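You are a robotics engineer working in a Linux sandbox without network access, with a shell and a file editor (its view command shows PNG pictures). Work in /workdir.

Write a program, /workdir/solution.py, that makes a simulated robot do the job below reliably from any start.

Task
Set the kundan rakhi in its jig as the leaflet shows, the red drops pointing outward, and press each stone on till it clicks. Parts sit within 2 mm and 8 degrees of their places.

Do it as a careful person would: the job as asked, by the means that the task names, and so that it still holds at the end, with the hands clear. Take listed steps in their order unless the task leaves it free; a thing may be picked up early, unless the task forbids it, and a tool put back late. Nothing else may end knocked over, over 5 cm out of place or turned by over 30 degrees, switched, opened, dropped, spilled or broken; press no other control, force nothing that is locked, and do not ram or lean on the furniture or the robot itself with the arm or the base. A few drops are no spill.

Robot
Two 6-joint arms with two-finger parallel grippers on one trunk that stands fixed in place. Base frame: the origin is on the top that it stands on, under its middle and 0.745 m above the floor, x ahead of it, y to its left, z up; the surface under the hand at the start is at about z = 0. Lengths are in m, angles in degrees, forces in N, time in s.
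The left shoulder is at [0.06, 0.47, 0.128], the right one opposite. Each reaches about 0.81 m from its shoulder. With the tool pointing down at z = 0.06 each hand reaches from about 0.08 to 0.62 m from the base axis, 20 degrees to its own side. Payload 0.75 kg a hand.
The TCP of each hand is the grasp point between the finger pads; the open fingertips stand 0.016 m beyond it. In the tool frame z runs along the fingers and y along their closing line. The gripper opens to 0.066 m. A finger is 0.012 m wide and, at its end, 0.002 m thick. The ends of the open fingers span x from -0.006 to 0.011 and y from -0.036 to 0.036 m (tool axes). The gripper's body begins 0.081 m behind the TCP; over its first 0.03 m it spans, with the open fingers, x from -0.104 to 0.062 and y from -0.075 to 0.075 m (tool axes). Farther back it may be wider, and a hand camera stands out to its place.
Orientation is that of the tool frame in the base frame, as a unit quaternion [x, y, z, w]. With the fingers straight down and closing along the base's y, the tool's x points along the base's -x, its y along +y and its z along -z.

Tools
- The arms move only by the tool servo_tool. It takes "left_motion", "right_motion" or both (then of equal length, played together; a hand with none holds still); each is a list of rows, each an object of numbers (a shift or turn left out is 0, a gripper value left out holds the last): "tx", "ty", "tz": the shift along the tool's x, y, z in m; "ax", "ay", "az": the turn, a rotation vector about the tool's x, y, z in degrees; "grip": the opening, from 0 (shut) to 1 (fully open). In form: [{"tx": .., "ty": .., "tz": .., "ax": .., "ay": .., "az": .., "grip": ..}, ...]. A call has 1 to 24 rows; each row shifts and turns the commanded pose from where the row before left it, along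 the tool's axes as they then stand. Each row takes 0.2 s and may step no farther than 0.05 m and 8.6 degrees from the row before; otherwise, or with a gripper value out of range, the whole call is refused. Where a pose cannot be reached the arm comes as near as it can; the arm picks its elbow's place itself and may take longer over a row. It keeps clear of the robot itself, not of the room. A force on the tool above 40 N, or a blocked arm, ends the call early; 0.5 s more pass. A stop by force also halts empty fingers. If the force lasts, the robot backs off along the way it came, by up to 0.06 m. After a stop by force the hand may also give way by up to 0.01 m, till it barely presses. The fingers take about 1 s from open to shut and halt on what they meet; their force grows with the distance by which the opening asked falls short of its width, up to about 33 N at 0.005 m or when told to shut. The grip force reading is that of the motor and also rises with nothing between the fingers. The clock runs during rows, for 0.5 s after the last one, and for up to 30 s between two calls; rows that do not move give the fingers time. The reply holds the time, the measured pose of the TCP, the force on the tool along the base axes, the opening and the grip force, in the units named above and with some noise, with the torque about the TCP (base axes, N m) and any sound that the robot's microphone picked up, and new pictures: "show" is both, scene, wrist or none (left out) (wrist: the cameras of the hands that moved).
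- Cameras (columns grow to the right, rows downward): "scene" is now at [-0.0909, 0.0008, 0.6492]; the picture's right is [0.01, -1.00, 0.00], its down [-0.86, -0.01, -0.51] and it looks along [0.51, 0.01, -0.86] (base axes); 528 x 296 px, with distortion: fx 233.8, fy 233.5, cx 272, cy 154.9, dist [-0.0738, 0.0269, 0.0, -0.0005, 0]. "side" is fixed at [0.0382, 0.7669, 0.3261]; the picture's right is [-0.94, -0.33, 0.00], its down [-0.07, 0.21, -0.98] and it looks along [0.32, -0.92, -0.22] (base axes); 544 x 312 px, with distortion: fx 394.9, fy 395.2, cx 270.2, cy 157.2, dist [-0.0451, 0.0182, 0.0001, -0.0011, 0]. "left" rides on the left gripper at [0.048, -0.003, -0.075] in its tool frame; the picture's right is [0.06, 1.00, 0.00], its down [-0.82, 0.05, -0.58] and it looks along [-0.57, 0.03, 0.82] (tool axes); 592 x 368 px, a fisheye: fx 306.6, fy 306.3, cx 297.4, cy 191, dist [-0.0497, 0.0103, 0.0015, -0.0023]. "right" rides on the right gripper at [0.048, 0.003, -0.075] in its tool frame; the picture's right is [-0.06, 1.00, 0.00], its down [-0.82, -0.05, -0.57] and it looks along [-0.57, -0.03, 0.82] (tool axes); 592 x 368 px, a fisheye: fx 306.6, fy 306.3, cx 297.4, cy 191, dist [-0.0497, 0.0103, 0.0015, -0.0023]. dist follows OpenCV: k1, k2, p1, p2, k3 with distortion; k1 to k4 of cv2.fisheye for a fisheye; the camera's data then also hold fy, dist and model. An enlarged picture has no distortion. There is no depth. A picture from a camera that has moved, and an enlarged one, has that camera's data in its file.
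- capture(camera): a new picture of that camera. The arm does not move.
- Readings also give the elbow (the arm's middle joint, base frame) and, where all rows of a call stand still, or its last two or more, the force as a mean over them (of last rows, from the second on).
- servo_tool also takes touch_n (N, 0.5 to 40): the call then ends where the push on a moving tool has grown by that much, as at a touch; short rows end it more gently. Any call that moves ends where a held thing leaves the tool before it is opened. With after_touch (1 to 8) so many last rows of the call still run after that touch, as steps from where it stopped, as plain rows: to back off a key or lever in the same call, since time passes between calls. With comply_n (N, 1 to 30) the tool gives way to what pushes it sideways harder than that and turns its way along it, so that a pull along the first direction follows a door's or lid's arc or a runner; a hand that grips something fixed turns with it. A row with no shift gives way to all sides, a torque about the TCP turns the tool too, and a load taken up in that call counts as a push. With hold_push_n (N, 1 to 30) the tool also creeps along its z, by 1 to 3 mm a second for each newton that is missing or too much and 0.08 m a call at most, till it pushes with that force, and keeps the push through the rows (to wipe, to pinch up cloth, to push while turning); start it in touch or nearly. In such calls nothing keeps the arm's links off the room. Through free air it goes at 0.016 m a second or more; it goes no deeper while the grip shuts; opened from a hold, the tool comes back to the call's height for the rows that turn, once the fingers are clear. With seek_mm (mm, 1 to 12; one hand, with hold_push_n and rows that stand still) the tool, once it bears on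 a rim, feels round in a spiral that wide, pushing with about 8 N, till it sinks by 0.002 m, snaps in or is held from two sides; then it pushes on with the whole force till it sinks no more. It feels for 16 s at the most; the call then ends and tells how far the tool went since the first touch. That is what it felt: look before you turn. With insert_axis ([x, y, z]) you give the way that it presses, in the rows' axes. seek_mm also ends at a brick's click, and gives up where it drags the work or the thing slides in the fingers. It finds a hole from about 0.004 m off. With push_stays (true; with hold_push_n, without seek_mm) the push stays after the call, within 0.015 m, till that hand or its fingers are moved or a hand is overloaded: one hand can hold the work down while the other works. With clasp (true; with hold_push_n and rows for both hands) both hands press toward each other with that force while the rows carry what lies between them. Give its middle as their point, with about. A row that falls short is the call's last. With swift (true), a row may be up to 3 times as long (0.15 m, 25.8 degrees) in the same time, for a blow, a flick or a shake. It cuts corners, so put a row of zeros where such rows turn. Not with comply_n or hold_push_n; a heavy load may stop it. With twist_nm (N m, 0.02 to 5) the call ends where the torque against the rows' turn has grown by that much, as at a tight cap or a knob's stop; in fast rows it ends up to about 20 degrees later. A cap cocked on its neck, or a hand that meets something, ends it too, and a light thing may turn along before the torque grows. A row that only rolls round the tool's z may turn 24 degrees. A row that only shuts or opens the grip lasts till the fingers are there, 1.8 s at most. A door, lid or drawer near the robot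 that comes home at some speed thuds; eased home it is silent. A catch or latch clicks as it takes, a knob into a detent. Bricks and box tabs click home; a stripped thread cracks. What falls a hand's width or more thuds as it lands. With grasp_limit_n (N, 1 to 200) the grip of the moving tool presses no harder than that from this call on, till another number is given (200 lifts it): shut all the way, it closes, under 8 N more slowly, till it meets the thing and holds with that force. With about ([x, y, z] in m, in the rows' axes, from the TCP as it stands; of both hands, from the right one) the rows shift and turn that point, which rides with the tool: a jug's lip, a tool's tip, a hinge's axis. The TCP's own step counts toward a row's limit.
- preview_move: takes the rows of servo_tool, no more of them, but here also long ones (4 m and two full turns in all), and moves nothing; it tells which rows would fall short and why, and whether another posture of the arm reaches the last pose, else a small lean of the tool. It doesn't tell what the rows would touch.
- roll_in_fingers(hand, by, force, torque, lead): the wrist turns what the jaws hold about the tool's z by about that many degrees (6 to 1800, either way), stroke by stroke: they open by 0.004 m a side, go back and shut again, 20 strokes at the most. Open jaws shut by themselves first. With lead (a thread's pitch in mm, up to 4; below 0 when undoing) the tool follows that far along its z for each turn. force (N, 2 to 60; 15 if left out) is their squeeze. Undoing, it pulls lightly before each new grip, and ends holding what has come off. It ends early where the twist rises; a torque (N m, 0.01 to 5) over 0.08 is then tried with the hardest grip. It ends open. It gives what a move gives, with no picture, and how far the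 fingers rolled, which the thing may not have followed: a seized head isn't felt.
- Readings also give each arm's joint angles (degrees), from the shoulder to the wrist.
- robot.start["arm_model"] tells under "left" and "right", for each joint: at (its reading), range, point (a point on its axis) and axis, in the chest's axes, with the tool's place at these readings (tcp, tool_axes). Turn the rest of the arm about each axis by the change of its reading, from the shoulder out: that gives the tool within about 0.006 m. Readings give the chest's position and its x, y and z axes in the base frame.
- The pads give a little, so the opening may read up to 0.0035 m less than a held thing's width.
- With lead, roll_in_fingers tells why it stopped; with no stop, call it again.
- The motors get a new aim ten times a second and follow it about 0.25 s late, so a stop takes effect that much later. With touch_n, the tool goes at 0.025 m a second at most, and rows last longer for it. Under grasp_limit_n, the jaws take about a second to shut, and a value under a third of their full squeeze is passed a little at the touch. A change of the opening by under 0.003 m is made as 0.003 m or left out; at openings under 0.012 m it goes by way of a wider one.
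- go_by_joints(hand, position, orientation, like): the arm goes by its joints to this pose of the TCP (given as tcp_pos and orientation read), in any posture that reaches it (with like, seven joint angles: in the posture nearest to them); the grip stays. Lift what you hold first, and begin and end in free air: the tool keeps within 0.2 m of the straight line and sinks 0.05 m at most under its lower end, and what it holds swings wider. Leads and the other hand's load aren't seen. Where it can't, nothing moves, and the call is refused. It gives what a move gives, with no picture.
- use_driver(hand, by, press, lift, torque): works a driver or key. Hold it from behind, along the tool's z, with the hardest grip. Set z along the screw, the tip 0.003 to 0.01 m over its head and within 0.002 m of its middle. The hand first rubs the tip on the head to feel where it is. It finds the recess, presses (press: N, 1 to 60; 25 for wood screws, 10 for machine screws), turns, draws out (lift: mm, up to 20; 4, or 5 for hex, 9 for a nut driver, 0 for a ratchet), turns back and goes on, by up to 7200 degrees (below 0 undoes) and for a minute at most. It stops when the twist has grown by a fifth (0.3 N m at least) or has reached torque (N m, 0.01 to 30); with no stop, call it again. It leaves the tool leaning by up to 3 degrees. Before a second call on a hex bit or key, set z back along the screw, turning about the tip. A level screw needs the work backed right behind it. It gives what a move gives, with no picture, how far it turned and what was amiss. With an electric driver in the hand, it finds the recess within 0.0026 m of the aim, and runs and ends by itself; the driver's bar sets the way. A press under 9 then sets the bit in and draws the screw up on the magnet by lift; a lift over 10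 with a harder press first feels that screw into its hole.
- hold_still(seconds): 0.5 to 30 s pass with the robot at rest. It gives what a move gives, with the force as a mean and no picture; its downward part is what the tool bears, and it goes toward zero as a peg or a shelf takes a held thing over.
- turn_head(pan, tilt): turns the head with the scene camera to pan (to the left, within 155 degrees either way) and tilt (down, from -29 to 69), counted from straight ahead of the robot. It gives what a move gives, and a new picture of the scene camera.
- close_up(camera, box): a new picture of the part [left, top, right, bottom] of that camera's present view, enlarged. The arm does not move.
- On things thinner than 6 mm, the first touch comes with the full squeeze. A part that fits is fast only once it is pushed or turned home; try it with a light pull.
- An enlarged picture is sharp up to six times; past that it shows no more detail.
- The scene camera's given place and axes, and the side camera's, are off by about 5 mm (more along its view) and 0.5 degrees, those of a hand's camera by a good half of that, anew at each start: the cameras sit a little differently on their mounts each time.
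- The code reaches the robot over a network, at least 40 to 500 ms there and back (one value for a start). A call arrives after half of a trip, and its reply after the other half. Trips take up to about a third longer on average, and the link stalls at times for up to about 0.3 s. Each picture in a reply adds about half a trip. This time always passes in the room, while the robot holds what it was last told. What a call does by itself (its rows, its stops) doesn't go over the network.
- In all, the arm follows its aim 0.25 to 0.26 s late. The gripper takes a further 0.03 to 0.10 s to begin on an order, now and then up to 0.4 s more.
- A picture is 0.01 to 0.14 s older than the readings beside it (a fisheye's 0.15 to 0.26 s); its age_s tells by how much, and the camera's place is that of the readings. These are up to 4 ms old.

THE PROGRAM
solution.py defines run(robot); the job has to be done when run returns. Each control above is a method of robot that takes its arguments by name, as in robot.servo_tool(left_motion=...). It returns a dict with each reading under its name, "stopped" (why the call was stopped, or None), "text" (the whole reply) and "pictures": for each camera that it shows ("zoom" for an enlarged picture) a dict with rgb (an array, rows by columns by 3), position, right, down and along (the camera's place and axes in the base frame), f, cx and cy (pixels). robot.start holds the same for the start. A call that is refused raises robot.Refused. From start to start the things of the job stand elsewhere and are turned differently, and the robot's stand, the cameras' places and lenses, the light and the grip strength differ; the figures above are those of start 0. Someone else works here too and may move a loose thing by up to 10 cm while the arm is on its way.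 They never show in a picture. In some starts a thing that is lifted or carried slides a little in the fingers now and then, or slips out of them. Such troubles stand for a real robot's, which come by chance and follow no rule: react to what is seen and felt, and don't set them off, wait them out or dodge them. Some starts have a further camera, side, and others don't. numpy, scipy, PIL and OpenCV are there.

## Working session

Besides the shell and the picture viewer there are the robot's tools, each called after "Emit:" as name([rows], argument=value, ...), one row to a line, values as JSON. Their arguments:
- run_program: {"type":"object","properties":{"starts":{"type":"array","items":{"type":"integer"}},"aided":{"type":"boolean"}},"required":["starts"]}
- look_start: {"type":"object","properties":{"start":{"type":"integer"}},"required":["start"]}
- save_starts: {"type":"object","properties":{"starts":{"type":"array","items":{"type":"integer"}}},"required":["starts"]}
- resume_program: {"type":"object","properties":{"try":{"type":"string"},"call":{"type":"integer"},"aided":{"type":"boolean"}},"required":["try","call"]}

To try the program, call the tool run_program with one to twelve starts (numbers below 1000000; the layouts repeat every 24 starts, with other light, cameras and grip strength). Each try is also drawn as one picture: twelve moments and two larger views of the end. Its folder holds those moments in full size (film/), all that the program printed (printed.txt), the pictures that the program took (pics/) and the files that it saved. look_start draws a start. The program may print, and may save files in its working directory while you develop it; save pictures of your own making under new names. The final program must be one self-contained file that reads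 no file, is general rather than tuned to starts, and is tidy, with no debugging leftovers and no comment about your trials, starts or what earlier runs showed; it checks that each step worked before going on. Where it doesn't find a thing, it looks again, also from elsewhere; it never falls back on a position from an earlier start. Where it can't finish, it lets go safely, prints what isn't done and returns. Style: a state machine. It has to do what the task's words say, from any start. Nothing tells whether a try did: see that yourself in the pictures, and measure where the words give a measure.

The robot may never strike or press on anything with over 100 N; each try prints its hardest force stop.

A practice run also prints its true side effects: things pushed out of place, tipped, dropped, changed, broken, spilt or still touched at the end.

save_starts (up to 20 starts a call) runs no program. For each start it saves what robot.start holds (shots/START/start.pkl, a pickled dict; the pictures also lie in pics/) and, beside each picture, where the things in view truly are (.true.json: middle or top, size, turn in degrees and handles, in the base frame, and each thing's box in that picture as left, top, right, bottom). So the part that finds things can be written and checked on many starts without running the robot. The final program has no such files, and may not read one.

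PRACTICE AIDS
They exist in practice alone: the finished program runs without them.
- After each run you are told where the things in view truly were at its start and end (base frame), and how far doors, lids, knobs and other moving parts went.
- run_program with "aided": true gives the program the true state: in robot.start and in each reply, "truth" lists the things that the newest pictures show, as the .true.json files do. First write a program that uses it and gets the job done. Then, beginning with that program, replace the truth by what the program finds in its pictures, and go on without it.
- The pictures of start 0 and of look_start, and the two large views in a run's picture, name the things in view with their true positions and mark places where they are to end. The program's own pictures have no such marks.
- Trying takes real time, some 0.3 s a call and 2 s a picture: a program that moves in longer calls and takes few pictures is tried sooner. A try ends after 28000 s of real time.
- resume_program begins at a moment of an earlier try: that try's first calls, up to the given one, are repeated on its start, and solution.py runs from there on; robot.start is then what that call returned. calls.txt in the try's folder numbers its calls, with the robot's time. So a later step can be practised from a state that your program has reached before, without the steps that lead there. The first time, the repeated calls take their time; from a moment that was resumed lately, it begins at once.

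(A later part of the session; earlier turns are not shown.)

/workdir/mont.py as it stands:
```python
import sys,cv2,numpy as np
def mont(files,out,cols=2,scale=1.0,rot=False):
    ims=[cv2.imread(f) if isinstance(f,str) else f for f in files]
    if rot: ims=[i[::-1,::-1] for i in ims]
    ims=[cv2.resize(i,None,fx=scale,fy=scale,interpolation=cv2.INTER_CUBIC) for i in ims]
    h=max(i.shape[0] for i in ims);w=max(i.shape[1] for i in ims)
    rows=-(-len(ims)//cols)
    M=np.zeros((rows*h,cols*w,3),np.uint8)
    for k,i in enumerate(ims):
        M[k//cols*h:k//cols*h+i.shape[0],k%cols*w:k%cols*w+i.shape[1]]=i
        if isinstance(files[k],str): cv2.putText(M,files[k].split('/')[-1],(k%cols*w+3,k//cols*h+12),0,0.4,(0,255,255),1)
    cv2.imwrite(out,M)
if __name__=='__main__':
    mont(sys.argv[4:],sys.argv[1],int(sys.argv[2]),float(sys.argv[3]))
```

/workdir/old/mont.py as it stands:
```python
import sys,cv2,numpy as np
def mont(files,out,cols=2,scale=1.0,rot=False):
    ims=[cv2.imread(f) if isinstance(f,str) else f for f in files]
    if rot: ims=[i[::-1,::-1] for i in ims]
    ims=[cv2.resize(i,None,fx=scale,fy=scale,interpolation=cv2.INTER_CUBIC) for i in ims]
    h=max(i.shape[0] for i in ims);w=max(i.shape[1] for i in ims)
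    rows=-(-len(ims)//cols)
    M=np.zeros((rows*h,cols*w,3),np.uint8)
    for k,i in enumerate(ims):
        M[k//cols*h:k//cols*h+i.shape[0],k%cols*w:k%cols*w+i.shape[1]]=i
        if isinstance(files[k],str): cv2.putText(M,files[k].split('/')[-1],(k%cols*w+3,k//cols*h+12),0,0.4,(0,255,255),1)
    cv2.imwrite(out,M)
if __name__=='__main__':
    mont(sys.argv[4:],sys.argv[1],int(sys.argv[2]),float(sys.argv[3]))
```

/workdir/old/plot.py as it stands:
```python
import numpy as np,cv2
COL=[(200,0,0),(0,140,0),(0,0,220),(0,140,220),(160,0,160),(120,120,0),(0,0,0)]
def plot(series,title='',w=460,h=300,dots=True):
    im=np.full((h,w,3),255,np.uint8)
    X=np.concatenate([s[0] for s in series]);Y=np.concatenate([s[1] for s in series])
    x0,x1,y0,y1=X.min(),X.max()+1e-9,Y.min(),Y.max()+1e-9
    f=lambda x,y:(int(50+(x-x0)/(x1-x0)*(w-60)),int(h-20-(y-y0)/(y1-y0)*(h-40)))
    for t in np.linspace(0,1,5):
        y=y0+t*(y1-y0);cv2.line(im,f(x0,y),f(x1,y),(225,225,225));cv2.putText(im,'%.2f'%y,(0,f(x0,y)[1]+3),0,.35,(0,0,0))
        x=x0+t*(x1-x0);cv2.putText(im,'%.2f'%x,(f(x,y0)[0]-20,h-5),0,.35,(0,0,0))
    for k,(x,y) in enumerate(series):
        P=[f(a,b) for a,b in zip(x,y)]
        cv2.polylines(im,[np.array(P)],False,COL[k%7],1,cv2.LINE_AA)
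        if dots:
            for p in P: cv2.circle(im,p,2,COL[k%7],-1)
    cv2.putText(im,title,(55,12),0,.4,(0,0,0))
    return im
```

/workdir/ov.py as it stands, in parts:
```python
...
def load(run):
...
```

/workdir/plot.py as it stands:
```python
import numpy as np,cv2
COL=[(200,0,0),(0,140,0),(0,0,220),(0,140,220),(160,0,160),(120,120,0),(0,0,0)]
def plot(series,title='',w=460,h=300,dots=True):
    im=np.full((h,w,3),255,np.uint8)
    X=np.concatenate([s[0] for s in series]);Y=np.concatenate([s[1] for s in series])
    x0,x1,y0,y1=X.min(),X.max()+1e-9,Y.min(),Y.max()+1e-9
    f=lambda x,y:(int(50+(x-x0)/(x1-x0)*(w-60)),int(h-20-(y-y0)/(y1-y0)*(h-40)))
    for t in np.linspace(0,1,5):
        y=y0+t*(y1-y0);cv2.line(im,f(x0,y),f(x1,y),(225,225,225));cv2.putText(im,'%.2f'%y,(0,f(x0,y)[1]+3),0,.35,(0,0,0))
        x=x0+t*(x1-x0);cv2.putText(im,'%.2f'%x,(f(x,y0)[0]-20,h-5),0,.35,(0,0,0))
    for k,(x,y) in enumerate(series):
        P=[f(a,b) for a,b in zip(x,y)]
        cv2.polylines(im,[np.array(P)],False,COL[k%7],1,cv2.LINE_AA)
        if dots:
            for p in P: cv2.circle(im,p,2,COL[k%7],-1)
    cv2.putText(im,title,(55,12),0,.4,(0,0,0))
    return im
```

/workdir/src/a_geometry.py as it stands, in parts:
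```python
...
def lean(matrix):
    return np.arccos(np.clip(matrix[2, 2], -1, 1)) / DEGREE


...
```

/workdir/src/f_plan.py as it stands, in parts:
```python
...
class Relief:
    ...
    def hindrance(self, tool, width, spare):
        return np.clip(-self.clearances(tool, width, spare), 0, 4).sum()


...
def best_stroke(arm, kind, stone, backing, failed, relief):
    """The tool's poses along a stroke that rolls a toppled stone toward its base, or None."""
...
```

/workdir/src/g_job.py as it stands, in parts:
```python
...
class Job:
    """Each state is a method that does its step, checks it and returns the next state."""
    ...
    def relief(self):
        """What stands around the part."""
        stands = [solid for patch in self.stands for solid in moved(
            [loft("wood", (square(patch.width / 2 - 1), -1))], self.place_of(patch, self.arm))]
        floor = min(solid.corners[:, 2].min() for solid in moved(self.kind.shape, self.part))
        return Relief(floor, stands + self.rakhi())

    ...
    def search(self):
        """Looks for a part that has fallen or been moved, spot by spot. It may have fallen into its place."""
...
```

```bash
cd /workdir && cat dev.py ed.py; diff -r old/src_041 old/src_039; python3 x16.py 043_start3 043_start4 2>&1 | tail -70
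```

```text
import sys,glob,json,pickle,time,os
import numpy as np,cv2
from mont import mont
from plot import plot
np.set_printoptions(precision=2,suppress=True,linewidth=200)
for _f in sorted(glob.glob('/workdir/src/[a-z]_*.py')): exec(compile(open(_f).read(),_f,'exec'))
def draw(view,solids,ground='mat',z=1.0,reach=3):
    o=Drawing(view,solids).marks()
    im=cv2.resize(np.clip(255*(view.colour/255)**.75,0,255).astype(np.uint8)[...,::-1],None,fx=z,fy=z,interpolation=cv2.INTER_CUBIC)
    if len(o.pixels)==0: return im
    d,w=np.where(o.channels==GLEAM,beads_near(view,o,reach),edges_near(view,o,reach))
    for k,u in enumerate(o.pixels):
        col=(0,255,0) if (w[k]>0 and abs(d[k])<1.5) else (255,80,0)
        cv2.circle(im,tuple(np.round(((u+.5)*z-.5)*4).astype(int)),4,col,-1,cv2.LINE_AA,2)
    return im
def deg(v): return np.r_[v[:3],np.degrees(v[3:])]
def edit(name,*pairs):
    name='/workdir/src/'+name if '/' not in name else name
    s=open(name).read()
    for a,b in pairs:
        assert s.count(a)==1,(name,a,s.count(a))
        s=s.replace(a,b)
    open(name,'w').write(s)
def between(name,a,b,new):
    name='/workdir/src/'+name if '/' not in name else name
    s=open(name).read();assert s.count(a)==1,(a,s.count(a));i=s.index(a);j=s.index(b,i)
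    open(name,'w').write(s[:i]+new+s[j:])
diff -r old/src_041/d_arm.py old/src_039/d_arm.py
12d11
< LIGHT_PUSH = 4.0
216,217c215,216
<         """Pushes down at a point of the tool, harder and harder, and then eases off. After a click the
<         fingers open under a light push: under more they would strike down, under none they might lift the work."""
---
>         """Pushes down at a point of the tool, harder and harder, and then eases off.
>         The arm may spring up as it does, so after a click the fingers open at the same time."""
228,230d226
<             if self.clicked and force > LIGHT_PUSH:
<                 self.send([start + friction + give * LIGHT_PUSH], rest=0)
<                 self.robot.say("     light", carry(self.tool, point) - carry(tool, point), self.push)  #D
3 96 red 146-> 90 sup 0.79 0.82 z.d -0.6 floor -17.1 [-5.3  0.7  3.1] [10.  -0.4  8.9] moved 10 -2
3 109 red  90->180 sup 0.80 0.69 z.d -1.0 floor -14.9 [-5.5  0.2  0.5] [10.8 -0.4  7.1] moved 4 4
3 126 red 180->146 sup 0.82 0.43 z.d -0.6 floor -20.5 [-6.2 -0.3  6.4] [11.1  0.3 14.6] moved 4 1
3 147 red 146->146 sup 0.82 0.70 z.d -0.6 floor -16.5 [-5.7 -0.1  2.2] [ 9.7 -1.4 12.6] moved 7 -3
3 161 red 146-> 90 sup 0.82 0.75 z.d -0.6 floor -16.2 [-5.5 -0.4  1.7] [ 9.7 -0.9  9.5] moved 9 2
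3 183 red  90-> 90 sup 0.83 0.48 z.d -0.9 floor -18.2 [-6.5  0.2  3.9] [ 9.2 -1.9 18.1] moved 2 -1
3 196 red  90->180 sup 0.84 0.56 z.d -0.9 floor -16.9 [-5.1  0.2  2.9] [11.  -0.1 12.7] moved 0 0
3 224 red 180-> 90 sup 0.81 0.58 z.d -0.0 floor -16.0 [-5.7 -0.8  2.2] [10.3  0.6  9.4] moved 8 -1
3 238 red  90->180 sup 0.80 0.70 z.d -0.9 floor -15.2 [-4.5  0.   0.8] [11.7 -0.3 11.3] moved -1 0
3 253 red 180-> 90 sup 0.80 0.52 z.d -0.0 floor -16.3 [-5.9  0.1  2.4] [11.5 -2.1 14.2] moved 8 1
3 268 red  90->  0 sup 0.77 0.42 z.d -1.0 floor -14.8 [-5.3 -1.3  1.2] [10.7 -2.6 10.7] moved 17 0
3 398 gre  90->180 sup 0.70 0.56 z.d -1.0 floor -17.6 [-4.9  0.6  2.4] [10.2  3.9  8.7] moved 2 -1
3 417 gre 180-> 90 sup 0.94 0.95 z.d -0.0 floor -16.6 [-5.2 -0.3  2. ] [13.  -0.1 11.7] moved 9 -0
3 429 gre  90-> 90 sup 0.82 0.56 z.d -1.0 floor -18.1 [-5.1  0.1  4.3] [12.3  1.6 16.9] moved 5 1
3 442 gre  90->180 sup 0.79 0.58 z.d -1.0 floor -15.0 [-5.6  0.5  0.6] [11.   1.8 11.2] moved -3 -1
3 454 gre 180-> 90 sup 0.93 0.96 z.d +0.0 floor -18.2 [-5.8  0.7  4.4] [ 9.5 -0.4 10.8] moved 8 -0
3 470 gre  90->180 sup 0.74 0.73 z.d -1.0 floor -14.5 [-6.4 -0.3  0.7] [ 9.2 -0.4  9.5] moved -4 -2
3 483 gre 180-> 90 sup 0.95 0.97 z.d +0.0 floor -16.7 [-4.9  1.1  1.3] [10.2  1.7  8.5] moved 11 2
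3 497 gre  90->145 sup 0.79 0.63 z.d -1.0 floor -15.4 [-5.4  0.3  1.2] [9.4 0.1 7.8] moved 1 -1
3 514 gre 145->180 sup 0.95 0.91 z.d -0.6 floor -16.7 [-5.6 -0.7  3. ] [10.6 -0.5 10.4] moved 3 -0
3 529 gre 180->180 sup 0.95 0.94 z.d -0.0 floor -17.4 [-5.  -0.6  2.5] [12.   1.1 13.4] moved 0 0
3 543 gre 180->145 sup 0.95 0.97 z.d -0.0 floor -16.8 [-4.9 -0.1  1.7] [ 9.8 -0.5 10.4] moved 6 -1
3 557 gre 145-> 90 sup 0.84 0.89 z.d -0.6 floor -16.5 [-5.7 -0.4  2.2] [10.4 -1.8 10. ] moved 9 1
3 570 gre  90->145 sup 0.86 0.59 z.d -0.5 floor -17.4 [-5.2 -0.3  3.6] [12.   1.1  9.9] moved 7 3
3 584 gre 145->174 sup 0.86 0.71 z.d -0.6 floor -17.7 [-5.6 -0.9  3.7] [ 9.8 -0.9 12.4] moved 2 -0
3 599 gre 174->171 sup 0.86 0.69 z.d +0.0 floor -16.4 [-5.2 -0.8  1.8] [ 9.4  0.6 11.9] moved 1 -1
3 707 gre  90-> 90 sup 0.77 0.66 z.d -1.0 floor -14.5 [-5.4  0.6  0.8] [10.8 -0.5  8.4] moved 11 2
3 720 gre  90->180 sup 0.69 0.59 z.d -1.0 floor -14.8 [-5.6  0.3  0.7] [ 8.9 -1.6 10.9] moved -3 -0
3 739 gre 180->145 sup 0.99 0.56 z.d -0.2 floor -22.9 [-4.6  1.8 10.1] [12.3  2.  19.2] moved 9 -1
3 751 gre 145-> 90 sup 0.96 0.93 z.d -0.6 floor -16.4 [-5.3 -0.1  1.7] [10.9  0.7 11.1] moved 10 -1
3 764 gre  90->  0 sup 0.84 0.62 z.d -1.0 floor -14.4 [-6.1  0.1  0.2] [11.6  0.1 10.3] moved 15 3
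3 838 gre 145-> 90 sup 0.97 0.89 z.d -0.6 floor -15.8 [-4.4 -1.1  1.9] [12.3 -3.  10.2] moved 14 -2
3 848 gre  90-> 90 sup 0.82 0.76 z.d -1.0 floor -15.7 [-6.2 -0.6  1.5] [10.3  1.2  4.8] moved 13 2
3 865 gre  90->180 sup 0.60 0.71 z.d -1.0 floor -14.9 [-6.   0.1  0.8] [9.  0.1 7.8] moved -1 -1
3 879 gre 180-> 90 sup 0.60 0.90 z.d -0.0 floor -16.1 [-6.3 -0.9  2.3] [11.1  0.5 10.2] moved 8 -6
3 900 gre  90-> 90 sup 0.74 0.64 z.d -1.0 floor -14.6 [-6.2 -1.3  0.4] [ 3.6  3.3 10.7] moved 1 0
3 918 gre  90-> 90 sup 0.71 0.50 z.d -0.9 floor -14.4 [-5.1 -1.   0. ] [11.5  1.6 10.7] moved 11 12
3 973 gre  90->  0 sup 0.72 0.67 z.d -0.5 floor -14.4 [-6.4 -0.1 -0.2] [ 4.2 -1.8  7.2] moved 6 -8
4 104 red 146->129 sup 0.90 0.89 z.d -0.6 floor -15.8 [-5.8 -0.3  1.9] [ 9.6 -0.7 12.9] moved 4 -1
4 116 red 129-> 90 sup 0.97 0.82 z.d -0.8 floor -16.4 [-5.8  0.3  1.7] [ 8.9 -0.2 13.2] moved 2 1
4 128 red  90->180 sup 0.93 0.83 z.d -1.0 floor -14.7 [-4.8  0.   0.5] [ 9.5 -0.7 11.7] moved -3 -1
4 140 red 180->146 sup 0.99 0.95 z.d +0.0 floor -15.9 [-5.   0.1  1.4] [10.2  1.5 13.9] moved 3 -0
4 152 red 146-> 90 sup 0.93 0.94 z.d -0.5 floor -16.0 [-5.8 -0.1  2. ] [ 9.6  1.9 12.7] moved 6 0
4 164 red  90->180 sup 0.82 0.73 z.d -1.0 floor -16.4 [-6.2  0.1  2.1] [ 9.3  2.  15. ] moved -5 -1
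4 176 red 180->146 sup 1.00 0.84 z.d +0.0 floor -15.5 [-5.9  0.5  1.6] [ 8.4  0.5 12.9] moved 4 0
4 188 red 146-> 90 sup 0.84 0.72 z.d -0.6 floor -16.7 [-5.9  0.3  2.3] [ 8.9  1.1 14.2] moved 4 0
4 200 red  90-> 90 sup 0.95 0.83 z.d -1.0 floor -15.0 [-5.1 -0.2  0. ] [ 8.9  0.  11.5] moved 4 0
4 212 red  90->180 sup 0.94 0.75 z.d -1.0 floor -14.3 [-5.5 -0.2  0.3] [ 9.1 -0.7 11.5] moved -5 0
4 224 red 180->146 sup 1.00 0.91 z.d +0.0 floor -16.4 [-6.  -0.5  2.5] [ 8.9 -0.5 13.6] moved 4 0
4 243 red 146-> 90 sup 0.86 0.95 z.d -0.6 floor -16.1 [-5.4 -0.7  2.8] [ 9.8 -0.2 12.6] moved 5 -0
4 256 red  90-> 90 sup 0.93 0.66 z.d -0.9 floor -16.7 [-5.6 -0.1  1.8] [ 8.3 -0.3 14.1] moved 2 0
4 269 red  90-> 90 sup 0.92 0.68 z.d -0.9 floor -14.9 [-5.1 -0.8  0.8] [ 8.5 -0.1 12.3] moved 4 1
4 281 red  90-> 90 sup 0.91 0.73 z.d -0.9 floor -17.3 [-6.2 -0.7  3.4] [ 8.3 -0.5 13.8] moved 3 1
4 369 gre 145-> 90 sup 0.84 0.54 z.d -0.3 floor -15.2 [-5.3 -0.6  0.7] [ 8.8 -1.8 12.6] moved 6 -2
4 389 gre  90->144 sup 0.80 0.44 z.d -1.0 floor -17.5 [-5.7 -0.4  4. ] [ 8.5 -1.8 16.1] moved -3 -1
4 408 gre 144-> 90 sup 0.85 0.75 z.d -0.5 floor -15.9 [-5.8  0.2  1.4] [ 9.7 -0.9 12.8] moved 5 -2
4 727 gre  90->144 sup 0.79 0.71 z.d -1.0 floor -15.0 [-5.8  0.2  1.1] [ 6.1  0.1 12.1] moved -8 -1
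4 740 gre 144->145 sup 0.87 0.91 z.d -0.6 floor -15.4 [-5.  -0.3  1.4] [11.7  1.5 13.4] moved 6 0
4 754 gre 145->180 sup 0.87 0.78 z.d -0.6 floor -14.9 [-5.1  0.2  1.2] [12.1  1.4 13.4] moved 1 1
4 855 gre 180->180 sup 0.87 0.45 z.d -0.0 floor -10.4 [13.6 -4.3 16.4] [14.8  2.7  6.5] moved 0 0
4 865 gre 180->180 sup 0.86 0.44 z.d -0.0 floor -10.0 [13.8 -2.4 17.4] [15.8  4.1  7.5] moved 0 0
4 895 gre 180->144 sup 0.85 0.85 z.d +0.0 floor -16.0 [-5.7 -0.3  2.5] [ 8.1 -0.4 14.3] moved 5 0
4 916 gre 144->144 sup 0.86 0.80 z.d +0.6 floor -16.2 [14.2 -2.4 22.7] [17.9  2.5 13. ] moved 0 0
4 926 gre 144->144 sup 0.86 0.76 z.d +0.6 floor -15.9 [15.  -1.6 21.9] [16.4  4.5 13.3] moved 0 0
4 939 gre 144-> 90 sup 0.86 0.81 z.d -0.6 floor -15.7 [-5.9  0.4  1.5] [ 7.8  0.5 13.8] moved 5 1
4 1018 gre  90-> 90 sup 0.84 0.67 z.d +1.0 floor -14.1 [10.  -1.8 18.8] [12.4  4.7 11.9] moved 0 0
4 1028 gre  90-> 90 sup 0.85 0.68 z.d +1.0 floor -14.8 [11.7 -2.3 19.3] [13.2  4.3 12.9] moved 0 0
4 1068 gre  90-> 90 sup 0.82 0.63 z.d +1.0 floor -14.5 [13.2 -2.9 21. ] [13.5  3.3 11.1] moved 0 0
4 1078 gre  90-> 90 sup 0.84 0.68 z.d +1.0 floor -14.4 [11.  -0.7 19.4] [12.1  5.5 12.6] moved 0 0
```

```bash
cd /workdir && python3 x16.py 041_start1 041_start2 2>&1 | tail -70 | cut -c1-130
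```

```text
1 75 red 132-> 90 sup 0.93 0.91 z.d -0.7 floor -17.0 [-5.7  1.3  3. ] [6.4 2.3 5.2] moved 17 -1
1 91 red  90->  0 sup 0.79 0.74 z.d -1.0 floor -15.2 [-6.1 -1.4  3.2] [ 9.7 -3.4  9.6] moved 10 0
1 179 red 146-> 90 sup 0.95 0.94 z.d -0.5 floor -16.4 [-4.8 -0.5  2.7] [ 7.8 -1.  11.1] moved 5 -0
1 191 red  90->  0 sup 0.88 0.76 z.d -1.0 floor -16.0 [-5.4  0.1  4. ] [ 8.4 -1.6 11.9] moved 9 -0
1 286 red 132-> 90 sup 0.95 0.92 z.d -0.7 floor -17.2 [-5.   0.3  2.3] [8.4 1.2 9.5] moved 7 -0
1 298 red  90->  0 sup 0.89 0.86 z.d -1.0 floor -15.2 [-5.9  0.5  2.9] [ 8.6 -1.3  9.9] moved 8 -0
1 390 red 180-> 90 sup 0.96 0.92 z.d +0.0 floor -16.7 [-5.4  0.3  2.8] [8.6 1.5 8.9] moved 8 -0
1 403 red  90->  0 sup 0.91 0.86 z.d -1.0 floor -14.6 [-5.8 -0.1  2.6] [ 9.2 -2.3 10.1] moved 9 1
1 533 gre 145->180 sup 0.96 0.98 z.d -0.6 floor -17.0 [-5.4  0.3  1.8] [ 7.8 -1.1  6.7] moved 5 0
1 546 gre 180-> 90 sup 0.97 0.98 z.d +0.0 floor -16.8 [-5.5 -0.5  1.7] [9.4 1.2 6.4] moved 10 0
1 563 gre  90->180 sup 0.66 0.53 z.d -1.0 floor -18.1 [-5.  -0.1  2.2] [ 5.5 -0.9  6.5] moved 5 -2
1 598 gre 180->145 sup 0.95 0.97 z.d +0.0 floor -17.0 [-6.   0.5  3.1] [ 8.7 -0.7  7.4] moved 5 -2
1 623 gre 145-> 90 sup 0.97 0.95 z.d -0.6 floor -17.1 [-5.5 -0.3  3.2] [ 6.2 -0.9  8.1] moved 7 0
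1 639 gre  90->  0 sup 0.76 0.66 z.d -1.0 floor -15.0 [-5.4 -0.1  1.6] [8.  0.1 9.9] moved 8 1
1 724 gre 180->180 sup 0.96 0.97 z.d +0.0 floor -16.6 [-4.7 -0.4  3. ] [ 7.5 -0.4  5.5] moved 12 4
1 737 gre 180->145 sup 0.96 0.95 z.d +0.0 floor -16.6 [-5.2  0.1  1.7] [9.5 1.1 5.1] moved 9 0
1 753 gre 145->180 sup 1.00 0.99 z.d -0.6 floor -18.5 [-5.6  0.1  3.7] [6.9 1.8 8.8] moved 10 -2
1 770 gre 180->180 sup 0.97 0.99 z.d +0.0 floor -17.0 [-5.6  0.1  3.6] [10.1 -1.5  8.9] moved 0 -1
1 783 gre 180->145 sup 0.96 0.97 z.d +0.0 floor -16.7 [-5.1 -0.3  3. ] [ 5.6 -1.9  8.6] moved 5 1
1 796 gre 145-> 90 sup 0.98 0.98 z.d -0.6 floor -16.7 [-5.9  0.1  3.3] [10.1  2.   7.3] moved 9 1
1 813 gre  90->180 sup 0.77 0.70 z.d -1.0 floor -15.1 [-6.4 -0.6  1.4] [ 9.3 -0.4  9. ] moved -2 1
1 825 gre 180-> 90 sup 0.97 0.97 z.d +0.0 floor -16.7 [-4.8  0.   2.4] [6.8 1.1 5.3] moved 7 -3
1 845 gre  90-> 90 sup 0.70 0.69 z.d -1.0 floor -15.0 [-5.6  0.7  2.3] [8.7 1.7 5.1] moved 10 -1
1 860 gre  90->  0 sup 0.69 0.64 z.d -1.0 floor -15.2 [-5.7 -0.8  1.2] [ 8.  -0.7  7.4] moved 11 -1
2 199 red  90->180 sup 0.77 0.78 z.d -1.0 floor -15.1 [-5.6 -0.9  3.6] [5.9 2.6 9.3] moved -6 1
2 213 red 180-> 90 sup 0.96 0.91 z.d +0.0 floor -16.8 [-6.   0.5  3.2] [ 8.9 -0.2  7.4] moved 7 1
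2 229 red  90->  0 sup 0.82 0.77 z.d -1.0 floor -16.8 [-5.3  0.3  3.8] [ 7.7 -0.6 11. ] moved 9 -1
2 329 red 133-> 90 sup 0.86 0.83 z.d -0.7 floor -16.4 [-5.5  0.9  2.5] [8.9 0.4 7.1] moved 9 -0
2 342 red  90->  0 sup 0.80 0.81 z.d -1.0 floor -15.6 [-5.3 -0.1  3.2] [ 9.3  0.3 11.5] moved 9 -0
2 599 red  90-> 90 sup 0.81 0.55 z.d -0.5 floor -16.4 [-6.1 -1.2  2.8] [ 8.8 -1.7  8.5] moved 14 -3
2 683 red  90->  0 sup 0.81 0.65 z.d -0.9 floor -16.2 [-5.4 -0.7  3.4] [10.6 -1.1 10.7] moved 10 -2
2 893 gre  90-> 94 sup 0.83 0.72 z.d -1.0 floor -15.1 [-6.1  0.2  1.9] [ 9.2 -1.8  9.4] moved 5 -3
2 905 gre  94->180 sup 0.90 0.57 z.d -1.0 floor -15.1 [-5.9  0.5  2.3] [ 5.7 -1.3  9.5] moved -8 -1
2 918 gre 180-> 94 sup 0.98 0.97 z.d +0.0 floor -16.9 [-6.3  0.1  1.7] [9.8 0.2 9. ] moved 9 1
2 965 gre  94->  0 sup 0.68 0.76 z.d -1.0 floor -14.9 [-6.  -0.7  2.3] [ 9.  -0.1  7.9] moved 12 0
2 1078 gre  90-> 90 sup 0.78 0.64 z.d -1.0 floor -14.3 [-6.  -0.9  2.7] [ 8.4 -0.3  6.2] moved 10 -4
2 1098 gre  90->180 sup 0.87 0.52 z.d -0.9 floor -14.7 [-5.9  0.1  1.6] [ 7.5 -1.6  9.7] moved -1 12
2 1112 gre 180-> 90 sup 0.97 0.96 z.d +0.0 floor -16.5 [-5.5  0.3  1.9] [ 7.9 -2.1  8.7] moved 8 -1
2 1124 gre  90-> 90 sup 0.83 0.68 z.d -1.0 floor -15.0 [-5.4  0.   2.1] [ 9.4 -1.   6.3] moved 12 -2
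2 1139 gre  90-> 90 sup 0.83 0.72 z.d -1.0 floor -14.6 [-4.8  0.3  1.2] [ 7.7 -0.3  6.3] moved 9 -1
2 1152 gre  90-> 90 sup 0.83 0.74 z.d -1.0 floor -15.5 [-6.3 -0.1  1.9] [ 8.6 -1.   8.3] moved 9 1
2 1168 gre  90->  0 sup 0.82 0.70 z.d -1.0 floor -14.6 [-5.9  0.5  2.5] [ 8.6 -1.8  8. ] moved 12 -1
```

```bash
cd /workdir && python3 - <<'E'
import glob,re
for f in sorted(glob.glob('runs/0*/notes.txt')):
    L=open(f).read().splitlines()
    for i,l in enumerate(L):
        if ' fallen ' in l and 'clearance' in l:
            m=re.search(r'lean (\d+) cost (\S+) clearance \[\s*(\S+)\s+(\S+)\s*\] tilt (\d+)',l)
            if m and float(m[4])<-1 and '043' not in f:
                nxt=next((x for x in L[i+1:] if 'SETBACK' in x or 'hover' in x),'')
                print(f[5:-10],l.split()[0],m.groups(),nxt[:70])
E
```

```text
038_start0 [721 ('0', '19.2', '-5.02', '-5.02', '12') [737 1560s] SETBACK the backing is not seen
038_start3 [576 ('0', '29.8', '-11.27', '-9.9', '16') [605 1140s] SETBACK the hand does not get to its place
038_start3 [609 ('0', '20.4', '-11.21', '-5.89', '16') [636 1188s] SETBACK the hand does not get to its place
038_start3 [641 ('0', '23.2', '-11.61', '-6.29', '16') [685 1253s]    hover [ 0.95 -0.49  7.52  0.37 -0.58  0.22]
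041_start2 [515 ('0', '2.3', '-10.56', '-2.01', '4') [541 1083s] SETBACK the hand does not get to its place
```

```bash
cd /workdir && cat > x18.py <<'E'
from dev import *
import io,re
class U(pickle.Unpickler):
    def persistent_load(s,n): return None if n=='robot' else globals()[n]
for run in sys.argv[1:]:
    S=pickle.load(open(f'runs/{run}/states.pkl','rb'))
    notes=open(f'runs/{run}/notes.txt').read().splitlines()
    for (c,name,b),(c2,_,_) in zip(S,S[1:]):
        if name!='roll': continue
        job=Job.__new__(Job); job.__dict__.update(U(io.BytesIO(b)).load()); a=job.arm
        r=job.relief()
        d=np.hypot(*(job.part-job.backing)[:2,3])
        if d>75: continue
        st=best_stroke(a,job.kind,job.part,job.backing,job.failed,r)
        bad=[n for n in notes if n.startswith(f'[{c2} ') and 'SETBACK' in n]
        print(run[-1],c2,round(d),round(lean(job.part)),[round(r.hindrance(t,0,2)) for t in st],[round(r.hindrance(t,4,2)) for t in st],bad[0][-25:] if bad else '')
E
python3 x18.py 043_start4 043_start3 041_start2 2>&1 | tail -60
```

```text
4 630 56 89 [17, 20, 8] [17, 36, 12] hing is in the hand's way
4 679 56 89 [15, 18, 12] [15, 34, 12] hing is in the hand's way
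4 727 56 89 [6, 7, 20] [6, 13, 19] 
4 740 59 145 [0, 1, 0] [2, 0, 0] 
4 754 58 145 [2, 0, 0] [2, 0, 0] 
4 764 58 179 [0, 0, 0] [0, 0, 0] hing is in the hand's way
4 774 58 179 [0, 0, 0] [0, 0, 0] hing is in the hand's way
4 785 58 179 [3, 0, 0] [3, 0, 0] hing is in the hand's way
4 791 58 179 [0, 0, 0] [0, 0, 0] t be rolled onto its base
4 855 58 179 [0, 0, 0] [0, 0, 0] hing is in the hand's way
4 865 58 179 [0, 0, 0] [0, 0, 0] hing is in the hand's way
4 876 58 180 [3, 0, 0] [3, 0, 0] hing is in the hand's way
4 895 58 180 [2, 0, 0] [2, 0, 0] 
4 906 59 145 [1, 0, 0] [1, 0, 0] hing is in the hand's way
4 916 59 144 [1, 0, 0] [1, 0, 0] hing is in the hand's way
4 926 59 144 [0, 0, 8] [0, 0, 0] hing is in the hand's way
4 939 59 144 [0, 0, 8] [0, 0, 0] 
4 949 61 91 [0, 0, 0] [0, 0, 0] hing is in the hand's way
4 1007 60 91 [0, 1, 0] [0, 9, 0] s not between the fingers
4 1018 60 91 [0, 5, 0] [0, 5, 0] hing is in the hand's way
4 1028 60 91 [0, 9, 0] [7, 13, 0] hing is in the hand's way
4 1038 60 91 [0, 0, 0] [0, 0, 0] hing is in the hand's way
4 1048 61 91 [0, 5, 0] [0, 9, 0] hing is in the hand's way
4 1058 60 91 [0, 9, 0] [7, 16, 0] hing is in the hand's way
4 1068 61 91 [0, 0, 0] [0, 0, 0] hing is in the hand's way
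4 1078 60 91 [0, 9, 0] [3, 20, 0] hing is in the hand's way
4 1088 61 91 [0, 0, 0] [0, 0, 0] hing is in the hand's way
4 1098 61 91 [0, 0, 0] [0, 0, 0] hing is in the hand's way
4 1108 61 91 [0, 5, 0] [2, 9, 0] hing is in the hand's way
3 96 63 146 [0, 0, 0] [0, 0, 0] 
3 109 63 90 [0, 0, 0] [0, 0, 0] 
3 126 67 143 [0, 0, 0] [0, 0, 0] 
3 147 66 145 [0, 0, 0] [0, 0, 0] 
3 161 60 143 [0, 1, 0] [0, 1, 0] 
3 183 62 89 [3, 8, 0] [3, 9, 0] 
3 196 61 90 [4, 3, 0] [4, 8, 8] 
3 204 60 147 [0, 1, 0] [0, 7, 12] s not between the fingers
3 224 60 179 [0, 0, 0] [0, 0, 0] 
3 238 60 90 [2, 0, 0] [2, 0, 0] 
3 253 61 179 [0, 0, 0] [0, 0, 0] 
3 268 59 90 [0, 0, 0] [0, 0, 0] 
3 529 75 180 [0, 0, 0] [0, 0, 0] 
3 543 75 180 [0, 0, 0] [0, 0, 0] 
3 557 67 146 [0, 0, 0] [0, 0, 0] 
3 570 57 90 [19, 12, 0] [19, 13, 12] 
3 584 62 145 [0, 0, 0] [0, 0, 0] 
3 599 62 174 [0, 0, 0] [0, 0, 0] 
3 606 60 154 [0, 3, 16] [0, 9, 0] t be rolled onto its base
3 865 64 90 [4, 1, 0] [4, 1, 0] 
3 879 68 179 [0, 0, 0] [0, 0, 0] 
3 900 70 89 [21, 13, 0] [21, 13, 0] 
3 918 71 90 [15, 9, 0] [15, 9, 0] 
3 973 58 90 [22, 26, 13] [26, 34, 14] 
2 599 60 89 [18, 12, 0] [22, 12, 0] 
2 628 62 89 [4, 0, 0] [4, 0, 0] does not get to its place
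2 658 62 89 [4, 0, 0] [4, 0, 0] does not get to its place
2 683 62 89 [6, 0, 0] [6, 0, 0] 
2 1078 65 88 [0, 0, 0] [0, 0, 0] 
2 1098 55 93 [0, 0, 0] [0, 0, 0] 
2 1112 70 180 [0, 0, 0] [0, 0, 0] 
```

```bash
cd /workdir && ls runs/043_start4 | head; ls runs/043_start4/pics 2>/dev/null | wc -l; ls data | tail -5; ls data/043_start4 | sed -n '1,400p' | tr '\n' ' ' | cut -c1-600; cat mont.py x17.py; sed -n '/^\[75[5-9]/,/^\[76[5-9]/p' runs/043_start4/notes.txt | cut -c1-160 | head -20
```

```text
calls.txt
film
film.png
keep.pkl
log.pkl
notes.txt
pics
printed.txt
solution.py
states.pkl
780
038_start3
040_start513
040_start539
043_start3
043_start4
005_zoom.png 006_zoom.png 007_zoom.png 008_zoom.png 009_zoom.png 012_zoom.png 016_zoom.png 019_zoom.png 021_zoom.png 024_zoom.png 028_zoom.png 032_zoom.png 035_zoom.png 037_zoom.png 040_zoom.png 046_zoom.png 048_zoom.png 052_zoom.png 054_zoom.png 061_zoom.png 065_zoom.png 078_zoom.png 093_zoom.png 096_zoom.png 098_zoom.png 1006_zoom.png 1008_zoom.png 1009_zoom.png 1012_zoom.png 1018_zoom.png 1020_zoom.png 1022_zoom.png 1027_zoom.png 1031_zoom.png 1032_zoom.png 1036_zoom.png 1047_zoom.png 1048_zoom.png 104_zoom.png 1050_zoom.png 1052_zoom.png 1056_zoom.png 1067_zoom.png 1069_zoom.png 1070_zoom.
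import sys,cv2,numpy as np
def mont(files,out,cols=2,scale=1.0,rot=False):
    ims=[cv2.imread(f) if isinstance(f,str) else f for f in files]
    if rot: ims=[i[::-1,::-1] for i in ims]
    ims=[cv2.resize(i,None,fx=scale,fy=scale,interpolation=cv2.INTER_CUBIC) for i in ims]
    h=max(i.shape[0] for i in ims);w=max(i.shape[1] for i in ims)
    rows=-(-len(ims)//cols)
    M=np.zeros((rows*h,cols*w,3),np.uint8)
    for k,i in enumerate(ims):
        M[k//cols*h:k//cols*h+i.shape[0],k%cols*w:k%cols*w+i.shape[1]]=i
        if isinstance(files[k],str): cv2.putText(M,files[k].split('/')[-1],(k%cols*w+3,k//cols*h+12),0,0.4,(0,255,255),1)
    cv2.imwrite(out,M)
if __name__=='__main__':
    mont(sys.argv[4:],sys.argv[1],int(sys.argv[2]),float(sys.argv[3]))
from dev import *
import io
class U(pickle.Unpickler):
    def persistent_load(s,n): return None if n=='robot' else globals()[n]
for arg in sys.argv[1:]:
    run,end=arg.split(':'); end=int(end)
    log=pickle.load(open(f'runs/{run}/log.pkl','rb'));S=pickle.load(open(f'runs/{run}/states.pkl','rb'))
    c,name,b=[s for s in S if s[0]<end][-1]
    job=Job.__new__(Job); job.__dict__.update(U(io.BytesIO(b)).load()); a=job.arm
    print(arg,name,'part',(job.part-job.backing)[:3,3],'lean',round(lean(job.part)))
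    out=[]
    for i in range(c+1,end+1):
        if log[i][0]=='servo_tool':
            a.take(log[i][2]); p=carry(a.tool,FINGERTIP)-job.backing[:3,3]; out.append(f"{len(log[i][1][a.side+'_motion'])}:({p[0]:.1f},{p[1]:.1f},{p[2]:.1f}){a.push:+.0f}")
    print(' '.join(out),'stretch',round(a.chain.stretch(a.tool)),'tilt',round(180-lean(a.tool)))
[755 1565s] search 9 green stone
[759 1574s]    logged/search [  -0.11    0.2    -0.73  -25.48 -177.53    0.2 ] 0.98 105
[760 1574s]    logged/search/find_part/is_loose/backing [ 0.11  0.04 -0.   -0.32 -0.01 -0.03] 0.86 274
[760 1574s] TRUTH [('drop', [0.293, -0.247, 0.014], 90), ('roun', [0.251, -0.192, 0.014], 180)]
[760 1574s] roll 9 green stone
[762 1582s]    roll/correct_part [ 0.02  0.21  0.09 -0.16 -0.73  1.94] 0.77 111
[764 1586s] SETBACK something is in the hand's way
[764 1586s] recover 9 green stone
[765 1588s] search 9 green stone
```

```bash
cd /workdir && python3 x17.py 043_start4:764 043_start4:774 043_start4:855 043_start4:949 043_start4:1038 043_start4:446 | cut -c1-400; ls data/043_start4 | grep -E '^7[56]' ; python3 mont.py /tmp/m.png 3 0.7 $(ls data/043_start4/7[56]?_zoom.png | tail -6)
```

```text
043_start4:764 roll part [  3.65 -57.69  -7.73] lean 179
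17:(12.5,-55.0,7.0)+3 4:(11.8,-54.9,6.0)+4 6:(12.6,-50.8,-2.6)+24 stretch 339 tilt 11
043_start4:774 roll part [  3.67 -57.7   -7.82] lean 179
22:(13.6,-58.0,6.8)+4 4:(13.0,-57.4,6.8)+3 6:(13.6,-51.6,-2.6)+24 stretch 344 tilt 10
043_start4:855 roll part [  2.21 -57.95  -7.72] lean 179
20:(12.4,-61.0,8.1)+3 4:(10.7,-61.9,6.0)+2 6:(11.9,-54.9,-3.9)+20 stretch 337 tilt 10
043_start4:949 roll part [-11.73 -59.47 -11.46] lean 91
24:(0.5,-59.8,8.3)+4 4:(-0.2,-59.5,7.1)+3 6:(1.0,-54.1,-3.4)+26 stretch 304 tilt 20
043_start4:1038 roll part [-10.73 -59.51 -11.62] lean 91
23:(1.8,-60.8,6.6)+4 4:(1.9,-60.5,6.6)+4 6:(2.7,-55.6,-3.8)+22 stretch 308 tilt 20
043_start4:446 roll part [-13.01 -54.27  -8.72] lean 89
24:(-9.3,-57.7,45.2)-1 17:(-0.4,-57.3,9.0)+4 4:(-1.5,-57.2,8.7)+4 6:(-0.6,-51.3,-2.1)+25 stretch 323 tilt 11
751_zoom.png
753_zoom.png
755_zoom.png
757_zoom.png
759_zoom.png
762_zoom.png
764_zoom.png
766_zoom.png
768_zoom.png
```

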